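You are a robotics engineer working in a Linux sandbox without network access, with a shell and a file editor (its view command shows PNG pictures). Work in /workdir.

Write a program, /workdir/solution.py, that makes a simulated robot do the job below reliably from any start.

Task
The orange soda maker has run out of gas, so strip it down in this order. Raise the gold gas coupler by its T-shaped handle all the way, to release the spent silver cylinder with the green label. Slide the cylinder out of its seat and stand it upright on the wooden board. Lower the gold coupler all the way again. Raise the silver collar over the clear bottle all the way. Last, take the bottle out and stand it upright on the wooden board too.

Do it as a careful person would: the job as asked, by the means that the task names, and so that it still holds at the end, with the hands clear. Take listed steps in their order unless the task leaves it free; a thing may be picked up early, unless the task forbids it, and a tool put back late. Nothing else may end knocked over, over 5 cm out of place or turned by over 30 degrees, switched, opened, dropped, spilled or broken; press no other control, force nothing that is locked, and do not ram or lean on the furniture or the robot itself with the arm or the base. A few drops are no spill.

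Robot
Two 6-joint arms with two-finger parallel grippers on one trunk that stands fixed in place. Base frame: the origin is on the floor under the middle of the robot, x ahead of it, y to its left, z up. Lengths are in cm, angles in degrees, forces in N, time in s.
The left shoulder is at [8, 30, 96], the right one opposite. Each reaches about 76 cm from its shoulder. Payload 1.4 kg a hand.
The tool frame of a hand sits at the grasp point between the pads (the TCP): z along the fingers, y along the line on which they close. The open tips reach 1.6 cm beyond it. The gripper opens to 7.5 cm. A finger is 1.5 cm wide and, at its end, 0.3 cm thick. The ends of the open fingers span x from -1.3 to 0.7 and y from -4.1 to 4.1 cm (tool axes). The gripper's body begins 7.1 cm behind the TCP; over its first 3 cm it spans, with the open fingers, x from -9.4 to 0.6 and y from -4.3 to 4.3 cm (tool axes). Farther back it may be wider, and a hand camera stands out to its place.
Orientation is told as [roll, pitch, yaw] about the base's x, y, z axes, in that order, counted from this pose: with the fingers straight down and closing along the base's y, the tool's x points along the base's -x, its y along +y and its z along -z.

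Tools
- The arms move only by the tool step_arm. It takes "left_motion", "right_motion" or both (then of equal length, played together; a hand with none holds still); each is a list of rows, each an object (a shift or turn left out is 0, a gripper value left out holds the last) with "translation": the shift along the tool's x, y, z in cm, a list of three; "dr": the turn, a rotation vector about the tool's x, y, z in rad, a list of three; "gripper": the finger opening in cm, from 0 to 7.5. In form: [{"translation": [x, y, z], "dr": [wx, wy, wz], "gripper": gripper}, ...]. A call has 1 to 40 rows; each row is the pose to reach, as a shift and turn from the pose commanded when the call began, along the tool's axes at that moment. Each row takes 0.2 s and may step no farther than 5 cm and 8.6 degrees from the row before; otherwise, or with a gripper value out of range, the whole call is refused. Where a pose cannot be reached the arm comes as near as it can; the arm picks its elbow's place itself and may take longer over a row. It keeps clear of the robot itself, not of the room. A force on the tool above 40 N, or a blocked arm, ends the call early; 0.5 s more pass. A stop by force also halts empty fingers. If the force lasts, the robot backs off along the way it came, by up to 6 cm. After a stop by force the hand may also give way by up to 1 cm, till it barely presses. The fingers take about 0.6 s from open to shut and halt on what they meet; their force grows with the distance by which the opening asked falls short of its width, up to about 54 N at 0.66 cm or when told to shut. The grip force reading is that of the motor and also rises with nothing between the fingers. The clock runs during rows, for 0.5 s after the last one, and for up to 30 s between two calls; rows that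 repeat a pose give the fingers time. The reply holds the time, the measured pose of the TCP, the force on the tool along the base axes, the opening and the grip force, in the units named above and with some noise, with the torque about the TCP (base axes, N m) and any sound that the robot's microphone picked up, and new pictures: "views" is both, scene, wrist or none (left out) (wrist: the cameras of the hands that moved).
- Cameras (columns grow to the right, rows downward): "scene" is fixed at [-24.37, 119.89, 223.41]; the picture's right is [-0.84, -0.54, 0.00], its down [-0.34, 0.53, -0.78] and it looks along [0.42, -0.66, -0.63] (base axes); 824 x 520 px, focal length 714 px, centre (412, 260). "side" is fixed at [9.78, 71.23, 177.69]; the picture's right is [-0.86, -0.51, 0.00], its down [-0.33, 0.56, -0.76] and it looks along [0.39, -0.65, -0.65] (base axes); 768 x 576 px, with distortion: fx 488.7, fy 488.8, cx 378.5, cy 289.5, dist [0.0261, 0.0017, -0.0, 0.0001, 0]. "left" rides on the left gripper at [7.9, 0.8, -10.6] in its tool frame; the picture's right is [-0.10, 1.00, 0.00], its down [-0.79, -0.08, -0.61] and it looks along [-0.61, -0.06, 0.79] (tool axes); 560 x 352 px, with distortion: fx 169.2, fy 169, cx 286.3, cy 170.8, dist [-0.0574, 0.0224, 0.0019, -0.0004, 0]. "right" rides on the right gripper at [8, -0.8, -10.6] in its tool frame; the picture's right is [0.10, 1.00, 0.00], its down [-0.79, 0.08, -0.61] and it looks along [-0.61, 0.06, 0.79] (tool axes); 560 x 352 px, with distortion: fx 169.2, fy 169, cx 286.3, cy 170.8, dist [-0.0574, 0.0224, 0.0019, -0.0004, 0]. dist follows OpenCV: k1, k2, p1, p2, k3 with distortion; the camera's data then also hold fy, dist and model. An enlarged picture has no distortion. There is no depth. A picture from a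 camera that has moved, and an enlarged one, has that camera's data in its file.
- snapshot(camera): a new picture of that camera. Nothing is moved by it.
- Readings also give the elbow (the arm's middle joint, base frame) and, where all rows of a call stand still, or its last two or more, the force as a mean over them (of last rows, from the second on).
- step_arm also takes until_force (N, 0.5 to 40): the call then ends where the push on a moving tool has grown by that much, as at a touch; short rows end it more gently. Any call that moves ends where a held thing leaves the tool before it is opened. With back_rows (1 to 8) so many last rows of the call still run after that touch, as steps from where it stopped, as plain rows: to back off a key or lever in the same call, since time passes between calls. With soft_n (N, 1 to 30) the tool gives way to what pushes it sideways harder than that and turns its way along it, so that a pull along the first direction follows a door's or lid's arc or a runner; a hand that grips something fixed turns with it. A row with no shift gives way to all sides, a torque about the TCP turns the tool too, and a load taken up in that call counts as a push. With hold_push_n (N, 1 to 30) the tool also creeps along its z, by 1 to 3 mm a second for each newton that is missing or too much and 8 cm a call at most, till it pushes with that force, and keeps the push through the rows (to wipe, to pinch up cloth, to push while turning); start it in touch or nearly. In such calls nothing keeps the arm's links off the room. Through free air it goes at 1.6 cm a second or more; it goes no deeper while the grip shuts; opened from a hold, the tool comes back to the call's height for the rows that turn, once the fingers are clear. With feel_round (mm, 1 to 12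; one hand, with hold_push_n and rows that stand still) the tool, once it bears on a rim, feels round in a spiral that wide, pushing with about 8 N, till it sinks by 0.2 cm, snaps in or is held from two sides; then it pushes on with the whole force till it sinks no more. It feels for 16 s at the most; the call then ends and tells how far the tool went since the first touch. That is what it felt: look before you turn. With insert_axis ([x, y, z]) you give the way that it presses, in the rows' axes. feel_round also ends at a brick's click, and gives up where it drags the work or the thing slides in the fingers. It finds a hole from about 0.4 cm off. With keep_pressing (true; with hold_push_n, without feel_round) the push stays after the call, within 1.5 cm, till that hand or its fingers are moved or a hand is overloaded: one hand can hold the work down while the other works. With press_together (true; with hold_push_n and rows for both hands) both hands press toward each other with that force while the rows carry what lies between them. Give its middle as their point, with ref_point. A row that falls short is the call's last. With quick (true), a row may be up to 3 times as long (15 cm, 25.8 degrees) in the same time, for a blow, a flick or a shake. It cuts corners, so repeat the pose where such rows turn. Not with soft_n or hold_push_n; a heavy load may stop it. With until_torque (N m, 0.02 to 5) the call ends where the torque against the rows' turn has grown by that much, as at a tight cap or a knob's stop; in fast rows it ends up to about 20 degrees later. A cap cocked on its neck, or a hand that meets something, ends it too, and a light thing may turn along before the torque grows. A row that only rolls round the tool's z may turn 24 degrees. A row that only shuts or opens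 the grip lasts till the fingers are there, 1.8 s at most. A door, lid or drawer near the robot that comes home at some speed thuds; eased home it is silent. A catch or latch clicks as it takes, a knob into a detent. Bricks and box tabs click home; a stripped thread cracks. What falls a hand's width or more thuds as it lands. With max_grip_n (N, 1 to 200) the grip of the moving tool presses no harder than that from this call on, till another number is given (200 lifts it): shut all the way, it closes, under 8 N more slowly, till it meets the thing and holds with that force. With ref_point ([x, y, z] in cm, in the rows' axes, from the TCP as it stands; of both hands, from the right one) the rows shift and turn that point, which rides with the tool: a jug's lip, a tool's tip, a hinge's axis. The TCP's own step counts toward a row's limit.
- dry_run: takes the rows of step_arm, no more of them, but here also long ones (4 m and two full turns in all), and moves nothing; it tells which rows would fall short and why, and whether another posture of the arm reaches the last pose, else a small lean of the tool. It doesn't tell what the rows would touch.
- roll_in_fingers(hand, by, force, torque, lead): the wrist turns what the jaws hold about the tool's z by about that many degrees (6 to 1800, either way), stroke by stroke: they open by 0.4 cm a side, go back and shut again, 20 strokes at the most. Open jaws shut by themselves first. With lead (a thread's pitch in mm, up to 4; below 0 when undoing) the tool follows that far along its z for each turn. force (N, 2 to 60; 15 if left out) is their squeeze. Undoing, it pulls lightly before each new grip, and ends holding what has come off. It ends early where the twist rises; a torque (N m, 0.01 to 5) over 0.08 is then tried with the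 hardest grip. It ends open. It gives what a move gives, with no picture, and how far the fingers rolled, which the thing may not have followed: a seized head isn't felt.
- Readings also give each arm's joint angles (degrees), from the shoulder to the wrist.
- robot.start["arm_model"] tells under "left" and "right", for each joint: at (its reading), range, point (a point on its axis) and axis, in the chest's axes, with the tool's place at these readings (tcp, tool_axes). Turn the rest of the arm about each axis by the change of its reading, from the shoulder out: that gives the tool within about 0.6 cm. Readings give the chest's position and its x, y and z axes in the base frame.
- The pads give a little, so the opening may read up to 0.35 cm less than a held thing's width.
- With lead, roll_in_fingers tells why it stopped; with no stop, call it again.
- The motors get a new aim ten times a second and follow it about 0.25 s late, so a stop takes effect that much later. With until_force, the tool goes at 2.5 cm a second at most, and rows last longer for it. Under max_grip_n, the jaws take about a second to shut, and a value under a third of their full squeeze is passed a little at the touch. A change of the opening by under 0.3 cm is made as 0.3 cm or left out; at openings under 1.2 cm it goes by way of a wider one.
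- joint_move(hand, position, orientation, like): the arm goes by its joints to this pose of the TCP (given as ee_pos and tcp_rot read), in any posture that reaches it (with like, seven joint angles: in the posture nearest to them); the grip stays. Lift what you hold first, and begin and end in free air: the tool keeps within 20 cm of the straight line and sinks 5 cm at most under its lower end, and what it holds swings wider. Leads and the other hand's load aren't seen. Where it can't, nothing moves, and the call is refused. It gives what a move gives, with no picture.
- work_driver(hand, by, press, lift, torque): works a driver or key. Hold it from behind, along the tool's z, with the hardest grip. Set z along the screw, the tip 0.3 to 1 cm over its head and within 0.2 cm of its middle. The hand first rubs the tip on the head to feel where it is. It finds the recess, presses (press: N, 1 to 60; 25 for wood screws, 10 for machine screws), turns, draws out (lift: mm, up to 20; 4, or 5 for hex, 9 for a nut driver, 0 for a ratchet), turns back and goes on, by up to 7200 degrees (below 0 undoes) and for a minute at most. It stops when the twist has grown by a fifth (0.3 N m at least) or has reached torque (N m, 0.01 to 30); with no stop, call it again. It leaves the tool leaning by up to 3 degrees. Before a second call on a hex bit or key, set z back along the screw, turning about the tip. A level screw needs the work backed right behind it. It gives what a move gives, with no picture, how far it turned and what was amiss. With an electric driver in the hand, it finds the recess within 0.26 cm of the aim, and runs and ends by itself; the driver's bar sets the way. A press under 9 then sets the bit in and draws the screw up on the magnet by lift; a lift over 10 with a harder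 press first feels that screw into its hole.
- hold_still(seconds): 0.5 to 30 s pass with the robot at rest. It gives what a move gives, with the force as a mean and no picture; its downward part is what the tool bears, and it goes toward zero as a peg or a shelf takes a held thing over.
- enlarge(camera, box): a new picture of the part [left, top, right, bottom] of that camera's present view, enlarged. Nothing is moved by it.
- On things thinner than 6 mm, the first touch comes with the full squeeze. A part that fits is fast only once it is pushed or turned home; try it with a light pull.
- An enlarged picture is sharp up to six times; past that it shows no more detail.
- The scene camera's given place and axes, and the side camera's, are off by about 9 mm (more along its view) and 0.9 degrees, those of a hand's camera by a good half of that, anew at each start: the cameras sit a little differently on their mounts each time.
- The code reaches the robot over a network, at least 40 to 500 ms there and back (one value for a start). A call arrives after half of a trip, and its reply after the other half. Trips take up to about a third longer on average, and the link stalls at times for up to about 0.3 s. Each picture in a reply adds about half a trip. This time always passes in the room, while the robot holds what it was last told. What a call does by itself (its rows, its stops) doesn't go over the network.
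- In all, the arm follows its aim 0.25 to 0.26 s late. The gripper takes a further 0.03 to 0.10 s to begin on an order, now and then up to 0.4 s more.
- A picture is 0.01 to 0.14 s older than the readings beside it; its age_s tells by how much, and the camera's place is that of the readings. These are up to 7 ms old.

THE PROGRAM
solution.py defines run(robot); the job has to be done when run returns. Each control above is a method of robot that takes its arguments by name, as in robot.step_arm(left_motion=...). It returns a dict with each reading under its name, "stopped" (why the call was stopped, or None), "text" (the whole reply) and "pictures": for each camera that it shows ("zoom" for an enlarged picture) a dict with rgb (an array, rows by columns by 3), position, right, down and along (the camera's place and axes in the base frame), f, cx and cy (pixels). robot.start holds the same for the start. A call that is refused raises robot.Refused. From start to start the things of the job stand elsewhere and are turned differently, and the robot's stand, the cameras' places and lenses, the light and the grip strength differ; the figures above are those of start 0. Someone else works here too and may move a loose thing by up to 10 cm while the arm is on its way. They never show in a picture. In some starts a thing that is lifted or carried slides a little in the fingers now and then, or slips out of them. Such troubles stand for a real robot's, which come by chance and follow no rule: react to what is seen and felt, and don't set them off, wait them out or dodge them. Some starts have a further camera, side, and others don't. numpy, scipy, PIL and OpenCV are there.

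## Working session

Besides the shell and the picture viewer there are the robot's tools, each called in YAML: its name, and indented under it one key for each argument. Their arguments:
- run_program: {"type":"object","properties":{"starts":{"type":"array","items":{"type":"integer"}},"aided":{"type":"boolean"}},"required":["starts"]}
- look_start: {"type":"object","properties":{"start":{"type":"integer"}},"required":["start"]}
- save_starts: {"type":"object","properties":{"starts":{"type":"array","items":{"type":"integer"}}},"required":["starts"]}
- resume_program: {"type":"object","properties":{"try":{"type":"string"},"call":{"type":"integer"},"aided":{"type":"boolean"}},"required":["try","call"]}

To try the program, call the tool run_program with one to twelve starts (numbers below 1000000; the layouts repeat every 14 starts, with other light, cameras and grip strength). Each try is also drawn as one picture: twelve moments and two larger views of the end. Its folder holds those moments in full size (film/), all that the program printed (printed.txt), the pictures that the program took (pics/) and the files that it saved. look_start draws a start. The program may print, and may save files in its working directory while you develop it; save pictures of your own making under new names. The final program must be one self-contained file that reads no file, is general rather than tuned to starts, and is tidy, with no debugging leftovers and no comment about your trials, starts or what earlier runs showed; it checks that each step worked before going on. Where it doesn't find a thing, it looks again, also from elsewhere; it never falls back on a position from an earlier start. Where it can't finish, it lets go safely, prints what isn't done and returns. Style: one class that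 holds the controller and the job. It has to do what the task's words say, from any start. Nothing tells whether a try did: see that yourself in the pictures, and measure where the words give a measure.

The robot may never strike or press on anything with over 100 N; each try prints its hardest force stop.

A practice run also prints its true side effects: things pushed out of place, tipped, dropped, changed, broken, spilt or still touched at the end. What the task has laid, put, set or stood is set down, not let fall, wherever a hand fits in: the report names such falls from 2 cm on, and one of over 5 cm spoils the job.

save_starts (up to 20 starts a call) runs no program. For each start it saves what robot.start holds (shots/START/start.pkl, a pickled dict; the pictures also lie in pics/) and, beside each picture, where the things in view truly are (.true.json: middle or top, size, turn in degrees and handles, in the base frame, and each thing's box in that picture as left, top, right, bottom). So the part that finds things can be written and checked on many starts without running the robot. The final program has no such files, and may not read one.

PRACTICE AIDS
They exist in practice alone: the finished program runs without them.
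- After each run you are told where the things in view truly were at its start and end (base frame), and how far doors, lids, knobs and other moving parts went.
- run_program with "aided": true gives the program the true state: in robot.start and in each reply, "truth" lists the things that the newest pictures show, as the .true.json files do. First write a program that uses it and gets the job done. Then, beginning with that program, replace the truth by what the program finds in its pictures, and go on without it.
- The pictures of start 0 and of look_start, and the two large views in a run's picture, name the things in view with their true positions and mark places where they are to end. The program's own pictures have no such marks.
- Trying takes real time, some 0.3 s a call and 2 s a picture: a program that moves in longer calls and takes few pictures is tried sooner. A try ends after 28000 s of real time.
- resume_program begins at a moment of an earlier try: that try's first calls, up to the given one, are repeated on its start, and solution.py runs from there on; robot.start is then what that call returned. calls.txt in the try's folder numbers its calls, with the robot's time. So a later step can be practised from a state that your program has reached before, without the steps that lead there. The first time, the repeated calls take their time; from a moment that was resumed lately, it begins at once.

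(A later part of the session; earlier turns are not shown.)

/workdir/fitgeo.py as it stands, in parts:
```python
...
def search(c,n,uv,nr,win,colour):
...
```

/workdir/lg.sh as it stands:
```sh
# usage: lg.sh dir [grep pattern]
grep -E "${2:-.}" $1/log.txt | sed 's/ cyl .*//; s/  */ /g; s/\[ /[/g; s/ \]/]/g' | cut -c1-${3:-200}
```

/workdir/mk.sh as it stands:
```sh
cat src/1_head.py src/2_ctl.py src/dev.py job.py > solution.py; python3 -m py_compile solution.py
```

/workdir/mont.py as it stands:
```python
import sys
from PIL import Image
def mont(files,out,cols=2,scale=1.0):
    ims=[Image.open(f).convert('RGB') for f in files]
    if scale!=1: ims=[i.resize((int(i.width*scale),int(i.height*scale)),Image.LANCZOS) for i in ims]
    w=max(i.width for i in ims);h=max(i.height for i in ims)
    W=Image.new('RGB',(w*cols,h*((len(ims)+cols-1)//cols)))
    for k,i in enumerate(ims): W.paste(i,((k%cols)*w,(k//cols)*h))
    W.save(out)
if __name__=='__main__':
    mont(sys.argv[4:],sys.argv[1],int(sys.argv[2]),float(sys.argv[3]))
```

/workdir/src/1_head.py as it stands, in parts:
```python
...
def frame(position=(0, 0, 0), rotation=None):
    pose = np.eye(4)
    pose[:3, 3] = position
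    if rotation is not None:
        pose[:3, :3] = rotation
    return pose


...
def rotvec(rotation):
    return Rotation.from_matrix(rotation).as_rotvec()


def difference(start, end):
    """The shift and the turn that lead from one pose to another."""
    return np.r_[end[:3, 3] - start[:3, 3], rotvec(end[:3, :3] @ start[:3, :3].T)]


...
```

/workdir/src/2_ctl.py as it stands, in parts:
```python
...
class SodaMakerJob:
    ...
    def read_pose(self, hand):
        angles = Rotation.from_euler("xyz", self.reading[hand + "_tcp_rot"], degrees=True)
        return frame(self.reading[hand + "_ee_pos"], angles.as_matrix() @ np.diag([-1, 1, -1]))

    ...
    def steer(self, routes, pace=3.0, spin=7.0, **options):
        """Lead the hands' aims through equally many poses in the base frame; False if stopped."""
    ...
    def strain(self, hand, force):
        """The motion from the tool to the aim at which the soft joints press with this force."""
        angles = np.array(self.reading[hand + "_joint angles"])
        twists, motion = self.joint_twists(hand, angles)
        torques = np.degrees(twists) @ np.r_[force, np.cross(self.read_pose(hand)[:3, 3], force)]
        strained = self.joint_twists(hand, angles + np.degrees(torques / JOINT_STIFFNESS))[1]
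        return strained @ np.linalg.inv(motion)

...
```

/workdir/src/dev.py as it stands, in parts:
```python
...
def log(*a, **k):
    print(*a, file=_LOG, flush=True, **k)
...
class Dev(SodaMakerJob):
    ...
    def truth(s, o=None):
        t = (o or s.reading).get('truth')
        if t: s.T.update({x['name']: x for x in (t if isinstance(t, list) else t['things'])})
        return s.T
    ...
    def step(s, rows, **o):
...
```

```bash
cd /workdir && sh lg.sh runs/009_start1 'force|share|UP|DOWN|np\.|reach' 210
```

```text
 locate share 0.61 jump [-0.62 -0.08 -0.72] [-0.8 -1.4 -4.] err [-0.63 -0.09 -0.72] [0.7 -1.36 -3.64]
 locate share 0.61 jump [0.03 -0.03 -0.05] [0.1 -0.2 -0.1] err [-0.6 -0.12 -0.78] [0.72 -1.53 -3.76]
 locate share 0.73 jump [0.39 1.02 1.37] [-1.8 -0.3 0.3] err [-0.22 0.91 0.57] [1.1 0.16 -3.54]
 locate share 0.71 jump [0.03 -0.13 -0.] [-0.3 -0.1 0.1] err [-0.19 0.78 0.58] [1.2 0.45 -3.41]
DOWN
force 4 rise -0.00 18 30s r n5 [-4.2 -8.6 29.7] [50. 0.1 -90.] lag [0.4 0.1 -2.7] [0 5 0] F[0 0 4] w1.17/52 | m [58. -9. 91.] t0 cp -0.0 col 4.5
force 6 rise 0.08 19 32s r n4 [-4.2 -8.5 29.7] [50. -0.2 -89.8] lag [0.5 0. -4.1] [0 7 0] F[-2 -1 6] w1.17/52 | m [58. -9. 91.] t0 cp -0.0 col 4.5
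force 8 rise 0.15 20 34s r n4 [-4.2 -8.6 29.6] [49.9 -0.7 -89.6] lag [0.6 0.1 -5.5] [0 10 0] F[-3 0 8] w1.17/52 | m [58. -9. 91.] t0 cp -0.0 col 4.5
force 10 rise 0.21 21 35s r n4 [-4.2 -8.6 29.5] [49.9 -0.8 -89.5] lag [0.6 0.1 -6.9] [0 12 0] F[-3 0 8] w1.17/52 | m [58. -9. 91.] t0 cp -0.0 col 4.5
force 12 rise 0.26 22 37s r n4 [-4.1 -8.6 29.5] [49.9 -1.4 -89.3] lag [0.5 0.1 -8.2] [-1 14 0] F[-5 -1 10] w1.17/52 | m [58. -9. 91.] t0 cp -0.0 col 4.5
force 14 rise 0.32 23 39s r n4 [-4.1 -8.5 29.4] [50. -1.7 -89.3] lag [0.5 0.1 -9.6] [-1 17 0] F[-6 0 11] w1.17/52 | m [58. -9. 91.] t0 cp -0.0 col 4.5
force 16 rise 0.39 24 41s r n4 [-4.1 -8.6 29.8] [50. -2.5 -89.7] lag [0.4 0.2 -11.3] [-1 20 0] F[-1 0 1] w1.17/52 stopped in row 4 (right hand): the arm was blocked; the commanded pose is now the measured one |
UP
force 4 rise 0.00 26 44s r n5 [-4.2 -8.5 29.9] [50.2 0. -90.1] lag [-0.5 -0. 2.7] [0 -5 0] F[-1 -1 -4] w1.14/52 | m [58. -9. 91.] t0 cp 0.0 col 4.5
force 6 rise 0.10 27 46s r n4 [-4.2 -8.5 30.] [50.3 0.1 -90.2] lag [-0.9 -0.1 4.1] [0 -7 0] F[-1 -1 -4] w1.14/52 | m [58. -9. 91.] t0 cp 0.0 col 4.5
force 8 rise 0.15 28 47s r n4 [-4.2 -8.5 30.] [50.2 0.3 -90.4] lag [-1.3 -0.1 5.5] [0 -9 0] F[0 0 -7] w1.14/52 | m [58. -9. 91.] t0 cp 0.01 col 4.5
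force 10 rise 0.21 29 49s r n4 [-4.2 -8.5 30.1] [50.2 0.6 -90.5] lag [-1.7 -0.1 6.8] [0 -12 0] F[1 -1 -8] w1.14/52 | m [58. -9. 91.] t0 cp 0.01 col 4.5
force 12 rise 0.31 30 51s r n4 [-4.3 -8.5 30.2] [50.2 0.8 -90.6] lag [-2.2 -0.1 8.2] [0 -14 0] F[1 1 -10] w1.14/52 | m [58. -9. 91.] t0 cp 0.02 col 4.5
force 14 rise 0.37 31 52s r n4 [-4.3 -8.5 30.3] [50.2 1.2 -90.8] lag [-2.7 -0.1 9.5] [1 -17 0] F[2 1 -12] w1.17/52 | m [58. -9. 91.] t0 cp 0.02 col 4.5
force 16 rise 0.46 32 54s r n4 [-4.3 -8.5 30.3] [50.2 1.6 -90.8] lag [-3.3 -0.1 10.9] [1 -19 1] F[3 0 -13] w1.17/52 | m [58. -9. 91.] t0 cp 0.03 col 4.5
force 18 rise 0.51 33 56s r n4 [-4.3 -8.6 30.5] [50. 1.6 -90.9] lag [-3.9 0. 12.1] [0 -22 1] F[2 0 -15] w1.17/52 | m [58. -9. 91.] t0 cp 0.11 col 4.5
force 20 rise 0.65 34 58s r n4 [-4.3 -8.6 30.8] [50. 2.2 -90.5] lag [-4.6 -0. 13.2] [0 -25 1] F[2 0 -2] w1.17/52 stopped in row 4 (right hand): the arm was blocked; the commanded pose is now the measured one | 
 locate share 0.39 jump [-0.38 -0.45 -0.27] [3.5 -1. -2.4] err [-0.56 0.33 0.34] [2.16 -3.03 -5.9]
{'coupler': np.float64(1.8765578974432737), 'collar': 0.0} | m [58. -9. 91.] t0 cp 0.84 col 4.5
 locate share 0.73 jump [0.03 0.77 -0.53] [1.3 0.1 1.5] err [-0.04 0.86 -0.67] [-1.35 0.24 0.85]
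 locate share 0.70 jump [0.03 -0.01 0.09] [0. 0.2 0.1] err [-0.01 0.85 -0.59] [-1.32 0.49 0.9]
 locate share 0.81 jump [-0.08 -0.48 0.1] [2. -1.3 0.5] err [-0.07 0.41 -0.5] [0.04 -1.61 1.38]
 locate share 0.80 jump [0.08 -0.01 -0.] [-0.3 -0.4 0.] err [0. 0.39 -0.5] [0.46 -1.29 1.42]
UP
force 4 rise 0.00 54 92s l n5 [0.2 12.4 25.5] [-19.7 -0.5 -90.2] lag [-0.5 0.1 3.3] [-3 -4 0] F[3 -2 -3] w1.17/52 | m [58. -9. 91.] t0 cp 0.84 col 4.5
force 6 rise 0.13 55 94s l n4 [0.1 12.4 25.6] [-19.7 -0.3 -90.2] lag [-0.9 0.3 5.1] [-4 -6 0] F[2 0 -6] w1.17/52 | m [58. -9. 91.] t0 cp 0.84 col 4.5
force 8 rise 0.21 56 96s l n4 [0.1 12.4 25.7] [-19.7 -0. -90.3] lag [-1.3 0.5 6.8] [-5 -8 0] F[1 -1 -8] w1.17/52 | m [58. -9. 91.] t0 cp 0.84 col 4.5
force 10 rise 0.27 57 98s l n4 [0.1 12.4 25.8] [-19.7 0.2 -90.3] lag [-1.7 0.7 8.5] [-7 -10 0] F[2 -2 -11] w1.17/52 | m [58. -9. 91.] t0 cp 0.84 col 4.49
force 12 rise 0.37 58 100s l n4 [0.2 12.4 25.4] [-19.7 1.1 -89.9] lag [-2.3 0.9 10.6] [-9 -12 0] F[1 0 0] w1.17/52 stopped in row 4 (left hand): the arm was blocked; the commanded pose is now the measured one |
 locate share 0.45 jump [0.34 1.7 -1.6] [-4.8 6.6 0.2] err [0.32 2.1 -2.1] [-6.26 3.37 1.88]
(np.float64(3.8569399776320115), np.float64(0.4057971014492754)) | m [58. -9. 91.] t0 cp 0.84 col 4.49
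```

```bash
cd /workdir && cp job.py job_009.py && cat > job.py <<'E'
def run(robot):
    s=Dev(robot); s.truth(); s.verbose=True
    s.machine=frame([58,-9,91]); h='right'
    R0=s.read_pose(h)
    for F in np.arange(4,30,3.):
        log(F,end=' ')
        if not s.steer({h:[s.strain(h,-F*Z)@R0]},pace=4.5,spin=8): break
    s.steer({h:[R0]})
    log('hold_push')
    for F in(8,14,20,26,30,30):
        ax=(s.aim[h][:3,:3].T@-Z).tolist(); log(F,end=' ')
        g=s.strain(h,-F*Z)@R0; g[2,3]=s.aim[h][2,3]
        if not s.steer({h:[g]*12},hold_push_n=F,insert_axis=ax,keep_pressing=True): break
        if s.T['soda maker']['tilt']>2: break
    log(s.reading['text'][-600:])
    p=s.reading
    try:
        r=robot.joint_move(hand=h,position=p[h+'_ee_pos'],orientation=p[h+'_tcp_rot']); log(r['text'])
    except robot.Refused as e: log(e)
E
sh mk.sh
```

```text
(no output)
```

resume_program:
  try: "runs/009_start1"
  call: 17
  aided: true

```text
start 1: the program ran to its end; ended at 48 s after 10 calls; force stops 0; side effects: soda coupler is still touched; picture: runs/010_start1/film.png
truly, at the start (base frame, cm): gas coupler middle [55.7, -17.5, 121.3], slid to -0.0 (shut 0.0, open 5.2); gas cylinder middle [58.0, -17.5, 106.2], turned 180.0 degrees; wooden board middle [56.6, 26.9, 92.1], turned 179.0 degrees; soda maker collar middle [58.0, -1.6, 116.6], slid to 4.5 (shut 0.0, open 4.5); soda bottle middle [58.0, -2.8, 103.8], turned 180.0 degrees; dish cloth middle [53.2, -53.2, 91.1], its own corners [[43.8, -43.4, 91.1], [43.3, -62.1, 91.1], [62.1, -62.7, 91.1], [62.6, -44.1, 91.1]], 100% lying open; cutlery drawer middle [65.7, 23.0, 77.1], slid to 0.0 (shut 0.0, open 41.0); candle drawer middle [65.4, -42.0, 76.9], slid to 0.0 (shut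 0.0, open 41.0); ice drawer middle [68.0, -43.0, 95.5], slid to 0.0 (shut 0.0, open 14.0); soda maker middle [58.0, -9.0, 109.5], turned 180.0 degrees; ice button middle [62.5, -37.0, 113.0], slid to -0.0 (shut 0.0, open 0.2); milk jug middle [60.3, 52.1, 96.0], turned -80.0 degrees; wrapping drawer middle [65.7, 23.0, 61.2], slid to 0.0 (shut 0.0, open 41.0)
truly, at the end (base frame, cm): gas coupler middle [55.4, -17.5, 121.3], slid to -0.0 (shut 0.0, open 5.2); gas cylinder middle [57.9, -17.5, 106.3], turned -180.0 degrees; wooden board middle [56.6, 26.9, 92.1], turned 179.0 degrees; soda maker collar middle [57.7, -1.6, 116.7], slid to 4.5 (shut 0.0, open 4.5); soda bottle middle [57.9, -2.8, 103.9], turned -180.0 degrees; soda maker middle [57.8, -9.0, 109.6], turned -180.0 degrees; fizz button middle [57.6, -4.0, 128.3], slid to -0.0 (shut 0.0, open 0.2); ice button middle [62.5, -37.0, 113.0], slid to -0.0 (shut 0.0, open 0.2); old filter cartridge middle [78.0, -8.0, 116.9], turned -90.0 degrees; water filter middle [78.5, -8.0, 106.0], turned -90.0 degrees; ice maker middle [79.0, -43.0, 104.5], turned -90.0 degrees; ice drawer middle [68.0, -43.0, 95.5], slid to 0.0 (shut 0.0, open 14.0); milk jug middle [60.3, 52.1, 96.0], turned -80.0 degrees
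truly, parts that move: gas coupler slides from 0 (shut) to 52 (open) mm: -0 at the start, -0 to -0 on the way, -0 at the end; soda maker collar slides from 0 (shut) to 45 (open) mm: 45 at the start, 45 to 45 on the way, 45 at the end; cutlery drawer slides from 0 (shut) to 410 (open) mm: 0 at the start, 0 to 0 on the way, 0 at the end; candle drawer slides from 0 (shut) to 410 (open) mm: 0 at the start, 0 to 0 on the way, 0 at the end; ice drawer slides from 0 (shut) to 140 (open) mm: 0 at the start, 0 to 0 on the way, 0 at the end; ice button slides from 0 (shut) to 2 (open) mm: -0 at the start, -0 to -0 on the way, -0 at the end; wrapping drawer slides from 0 (shut) to 410 (open) mm: 0 at the start, 0 to 0 on the way, 0 at the end; fizz button slides from 0 (shut) to 2 (open) mm: -0 at the start, -0 to -0 on the way, -0 at the end
```

```bash
cd /workdir && sh lg.sh runs/010_start1 '^[^lc]' 250
```

```text
4.0 1 29s r n1 [-3.6 -8.4 28.8] [51.3 1.3 -86.5] lag [0.4 0. -2.6] [0 5 0] F[-5 -2 2] w1.17/52 | m [58. -9. 91.] t0 cp 0.0 col 4.5
7.0 2 30s r n1 [-3.6 -8.4 28.8] [51.2 1.3 -86.3] lag [0.6 0. -4.6] [0 8 0] F[-5 -1 5] w1.17/52 | m [58. -9. 91.] t0 cp -0.0 col 4.5
10.0 3 32s r n1 [-3.5 -8.4 28.7] [51.2 0.8 -86.] lag [0.6 0. -6.6] [0 12 0] F[-5 -2 8] w1.14/52 | m [58. -9. 91.] t0 cp -0.0 col 4.5
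13.0 4 33s r n1 [-3.5 -8.4 28.6] [51.1 0.2 -85.8] lag [0.6 -0. -8.6] [0 15 0] F[-5 -1 10] w1.14/52 | m [58. -9. 91.] t0 cp -0.0 col 4.5
16.0 5 34s r n1 [-3.5 -8.5 28.9] [51.4 -0.5 -86.3] lag [0.6 0. -11.] [0 20 0] F[-1 -1 2] w1.17/52 stopped in row 1 (right hand): the arm was blocked; the commanded pose is now the measured one | m [58. -9. 91.] t0 cp -0.0 col 4.5
6 35s r n1 [-3.5 -8.4 29.] [51.2 0.9 -86.5] lag [-0.1 -0. 0.1] [0 0 0] F[0 -1 1] w1.17/52 | m [58. -9. 91.] t0 cp -0.0 col 4.5
hold_push
8 7 39s r n13 [-3.5 -8.4 28.8] [51.1 1.7 -86.4] lag [0.6 -0. 0.2] [1 9 0] F[5 0 5] w1.14/52 | m [58. -9. 91.] t0 cp -0.0 col 4.5
14 8 43s r n13 [-3.6 -8.6 28.6] [50. 0. -85.8] lag [0.7 0.1 0.4] [0 17 1] F[8 1 12] w1.14/52 | m [57.9 -9. 91.] t0 cp -0.0 col 4.5
20 9 47s r n13 [-3.8 -8.6 28.9] [49.4 -2.2 -86.7] lag [0.6 0.2 0.1] [-1 26 2] F[1 1 1] w1.17/52 stopped in row 13 (right hand): the arm was blocked; the commanded pose is now the measured one | m [57.8 -9. 91.1] t1 cp -0.0 col 4.5
54.19, -17.6, 119.93]
right_tcp_rot: [-92.2, -3.3, 139.5]
right_ft_force: [0.7, 1.3, 0.7]
right_mean force: [6.54, 1.87, 14.83]
right_ft_torque: [-0.38, 0.58, 0.03]
right_grip_width: 1.17
right_finger_force: 52.1
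right_joint angles: [4.5, -0.6, 0.0, 111.8, -24.2, 45.1, -84.5]
right_elbow: [7.7, -29.89, 122.4]
right joints allow a turn about the tool's z of: [200.0, -30.0]
stops so far: 2
stopped in row 13 (right hand): the arm was blocked; the commanded pose is now the measured one
time: 47.7
right_ee_pos: [54.2, -17.58, 119.96]
right_tcp_rot: [-92.3, -3.5, 139.4]
right_ft_force: [0.9, 1.0, 1.2]
right_ft_torque: [-0.52, 0.69, 0.1]
right_grip_width: 1.17
right_finger_force: 52.7
right_joint angles: [4.5, -0.6, 0.0, 111.7, -24.3, 45.2, -84.3]
right_elbow: [7.7, -29.89, 122.4]
stops so far: 2
```

```bash
cd /workdir && cat > job.py <<'E'
def rows_to(s,h,poses):
    st=[np.linalg.inv(s.aim[h])@p for p in poses]
    return [{"translation": x[:3,3].tolist(), "dr": rotvec(x[:3,:3]).tolist()} for x in st]
def run(robot):
    s=Dev(robot); s.truth(); s.verbose=True
    s.machine=frame([58,-9,91]); h='right'
    R0=s.read_pose(h)
    for name,rate,n,kw in(('full',.7,40,{}),('full',2,18,{}),('full',4,9,{}),('pos',.7,40,{}),('full',1,34,{'until_force':30}),('full',1,34,{'soft_n':30})):
        P=[s.strain(h,-rate*k*Z)@R0 for k in range(1,n+1)]
        if name=='pos': P=[frame(p[:3,3],R0[:3,:3]) for p in P]
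        r=s.step({h:rows_to(s,h,P)},**kw)
        k=int(re.search(r'row (\d+)',r['stopped'])[1]) if r['stopped'] else n
        d=difference(R0,P[k-1]); log('==',name,rate,kw,'row',k,'F',rate*k,'lag %.1f %.1f'%(np.linalg.norm(d[:3]),np.degrees(np.linalg.norm(d[3:]))),r['stopped'])
        s.aim[h]=s.read_pose(h) if r['stopped'] else P[-1]
        s.steer({h:[R0]})
E
sh mk.sh
```

```text
(no output)
```

resume_program:
  try: "runs/009_start1"
  call: 17
  aided: true

```text
start 1: the program ran to its end; ended at 81 s after 12 calls; force stops 0; side effects: soda coupler is still touched; picture: runs/011_start1/film.png
truly, at the start (base frame, cm): gas coupler middle [55.7, -17.5, 121.3], slid to -0.0 (shut 0.0, open 5.2); gas cylinder middle [58.0, -17.5, 106.2], turned 180.0 degrees; wooden board middle [56.6, 26.9, 92.1], turned 179.0 degrees; soda maker collar middle [58.0, -1.6, 116.6], slid to 4.5 (shut 0.0, open 4.5); soda bottle middle [58.0, -2.8, 103.8], turned 180.0 degrees; dish cloth middle [53.2, -53.2, 91.1], its own corners [[43.8, -43.4, 91.1], [43.3, -62.1, 91.1], [62.1, -62.7, 91.1], [62.6, -44.1, 91.1]], 100% lying open; cutlery drawer middle [65.7, 23.0, 77.1], slid to 0.0 (shut 0.0, open 41.0); candle drawer middle [65.4, -42.0, 76.9], slid to 0.0 (shut 0.0, open 41.0); ice drawer middle [68.0, -43.0, 95.5], slid to 0.0 (shut 0.0, open 14.0); soda maker middle [58.0, -9.0, 109.5], turned 180.0 degrees; ice button middle [62.5, -37.0, 113.0], slid to -0.0 (shut 0.0, open 0.2); milk jug middle [60.3, 52.1, 96.0], turned -80.0 degrees; wrapping drawer middle [65.7, 23.0, 61.2], slid to 0.0 (shut 0.0, open 41.0)
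truly, at the end (base frame, cm): gas coupler middle [56.5, -17.5, 121.3], slid to -0.0 (shut 0.0, open 5.2); gas cylinder middle [58.7, -17.4, 106.2], turned -179.0 degrees; wooden board middle [56.6, 26.9, 92.1], turned 179.0 degrees; soda maker collar middle [58.5, -1.5, 116.6], slid to 4.5 (shut 0.0, open 4.5); soda bottle middle [58.5, -2.7, 103.8], turned -179.0 degrees; soda maker middle [58.6, -8.9, 109.5], turned -179.0 degrees; fizz button middle [58.5, -3.9, 128.3], slid to -0.0 (shut 0.0, open 0.2); ice button middle [62.5, -37.0, 113.0], slid to -0.0 (shut 0.0, open 0.2); old filter cartridge middle [78.0, -8.0, 116.9], turned -90.0 degrees; water filter middle [78.5, -8.0, 106.0], turned -90.0 degrees; ice maker middle [79.0, -43.0, 104.5], turned -90.0 degrees; ice drawer middle [68.0, -43.0, 95.5], slid to 0.0 (shut 0.0, open 14.0); milk jug middle [60.3, 52.1, 96.0], turned -80.0 degrees; new filter cartridge middle [84.0, 4.5, 96.7], turned -90.0 degrees
truly, parts that move: gas coupler slides from 0 (shut) to 52 (open) mm: -0 at the start, -0 to -0 on the way, -0 at the end; soda maker collar slides from 0 (shut) to 45 (open) mm: 45 at the start, 45 to 45 on the way, 45 at the end; cutlery drawer slides from 0 (shut) to 410 (open) mm: 0 at the start, 0 to 0 on the way, 0 at the end; candle drawer slides from 0 (shut) to 410 (open) mm: 0 at the start, 0 to 0 on the way, 0 at the end; ice drawer slides from 0 (shut) to 140 (open) mm: 0 at the start, 0 to 0 on the way, 0 at the end; ice button slides from 0 (shut) to 2 (open) mm: -0 at the start, -0 to -0 on the way, -0 at the end; wrapping drawer slides from 0 (shut) to 410 (open) mm: 0 at the start, 0 to 0 on the way, 0 at the end; fizz button slides from 0 (shut) to 2 (open) mm: -0 at the start, -0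 to -0 on the way, -0 at the end
```

```bash
cd /workdir && sh lg.sh runs/011_start1 '==|row' 300
```

```text
1 38s r n40 [-3.5 -8.5 28.8] [51.3 -2.8 -86.1] lag [-0.8 -0.1 -18.8] [-1 35 -1] F[-5 0 2] w1.20/52 stopped in row 40 (right hand): the arm was blocked; the commanded pose is now the measured one | m [58. -9. 91.] t0 cp -0.0 col 4.5
== full 0.7 {} row 40 F 28.0 lag 19.0 33.2 stopped in row 40 (right hand): the arm was blocked; the commanded pose is now the measured one
3 44s r n18 [-3.4 -8.4 28.8] [51.5 -3.6 -85.6] lag [-2.4 -0.4 -23.7] [-2 45 -2] F[-9 -1 2] w1.23/52 stopped in row 18 (right hand): the arm was blocked; the commanded pose is now the measured one | m [58.1 -9. 91.] t0 cp -0.0 col 4.5
== full 2 {} row 18 F 36 lag 24.0 42.6 stopped in row 18 (right hand): the arm was blocked; the commanded pose is now the measured one
5 48s r n9 [-3.3 -8.4 28.7] [51.5 -3.6 -85.4] lag [-2.5 -0.3 -23.6] [-2 45 -1] F[-7 1 4] w1.26/52 stopped in row 9 (right hand): the arm was blocked; the commanded pose is now the measured one | m [58.1 -9. 91.] t0 cp -0.0 col 4.5
== full 4 {} row 9 F 36 lag 24.0 42.7 stopped in row 9 (right hand): the arm was blocked; the commanded pose is now the measured one
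7 58s r n40 [-8.2 -8.2 29.3] [57.9 -22.3 -106.6] lag [4. -0.4 -19.2] [-8 30 -3] F[-8 -2 9] w2.79/51 stopped in row 40 (right hand): the arm was blocked; the commanded pose is now the measured one | m [54.8 -9. 91.9] t10 cp -0.0 col 4.5
== pos 0.7 {} row 40 F 28.0 lag 18.9 0.0 stopped in row 40 (right hand): the arm was blocked; the commanded pose is now the measured one
9 70s r n34 [-2.9 -8.3 28.8] [51.9 -3.5 -85.7] lag [-2.5 -0.4 -22.7] [-2 43 -2] F[-5 2 4] w1.23/52 stopped in row 34 (right hand): the arm was blocked; the commanded pose is now the measured one | m [58.6 -8.9 91.] t0 cp -0.0 col 4.5
== full 1 {'until_force': 30} row 34 F 34 lag 22.9 40.4 stopped in row 34 (right hand): the arm was blocked; the commanded pose is now the measured one
11 80s r n34 [-2.9 -8.3 28.9] [51.1 -3.2 -85.9] lag [-2.4 -0.4 -22.5] [-1 42 -1] F[-5 0 2] w1.20/52 stopped in row 34 (right hand): the arm was blocked; the commanded pose is now the measured one | m [58.6 -8.9 91.] t0 cp -0.0 col 4.5
== full 1 {'soft_n': 30} row 34 F 34 lag 22.7 40.4 stopped in row 34 (right hand): the arm was blocked; the commanded pose is now the measured one
```

```bash
cd /workdir && ls runs/009_start1/fit*; sh lg.sh runs/009_start1 '^(3[5-9]|59|6[0-2]) ' 170; python3 mont.py a.png 2 0.6 $(ls runs/009_start1/fit* | sed -n '3,5p;8,10p')
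```

```text
runs/009_start1/fit003.png
runs/009_start1/fit004.png
runs/009_start1/fit006.png
runs/009_start1/fit012.png
runs/009_start1/fit038.png
runs/009_start1/fit041.png
runs/009_start1/fit042.png
runs/009_start1/fit044.png
runs/009_start1/fit048.png
runs/009_start1/fit062.png
35 59s r n1 [-4.2 -8.5 30.7] [50. 0. -90.] lag [0. 0. 0.1] [0 0 0] F[2 0 2] w1.14/52 | m [58. -9. 91.] t0 cp 0.84 col 4.5
36 61s r n1 [-4.2 -8.6 30.8] [50.1 -0.1 -90.2] lag [0. 0.1 -0.] [0 0 0] F[0 0 0] w4.56/0 
37 62s r n4 [-9.9 -15.4 31.] [50.2 -1. -90.5] lag [-0. -0. -0.2] [0 1 0] F[4 0 3] w4.56/0 
38 64s r n1 [-9.9 -15.4 31.] [50.2 -1. -90.4] lag [-0. -0. -0.2] [0 1 0] F[3 0 1] w4.56/0 
39 68s r n18 [-28.5 -26.5 22.9] [-10.6 24.5 -0.3] lag [-0.1 -0. 0.2] [0 1 0] F[0 3 -4] w4.56/0 
59 101s l n1 [0.2 12.4 25.4] [-19.7 0.2 -90.] lag [0. -0. 0.] [0 -1 0] F[3 -1 2] w1.17/52 | m [58. -9. 91.] t0 cp 0.84 col 4.49
60 102s l n1 [0.2 12.4 25.4] [-19.7 0.2 -90.] lag [0. -0. 0.] [0 -1 0] F[1 -1 1] w2.97/0 
61 104s l n4 [-8.1 15.3 25.5] [-19.9 -0.3 -90.] lag [-0.2 0.1 -0.1] [0 0 0] F[6 -1 1] w2.97/0 
62 105s l n1 [-8.1 15.3 25.5] [-19.9 -0.3 -90.1] lag [-0.2 0.1 -0.1] [0 0 0] F[5 0 1] w2.97/0 
```

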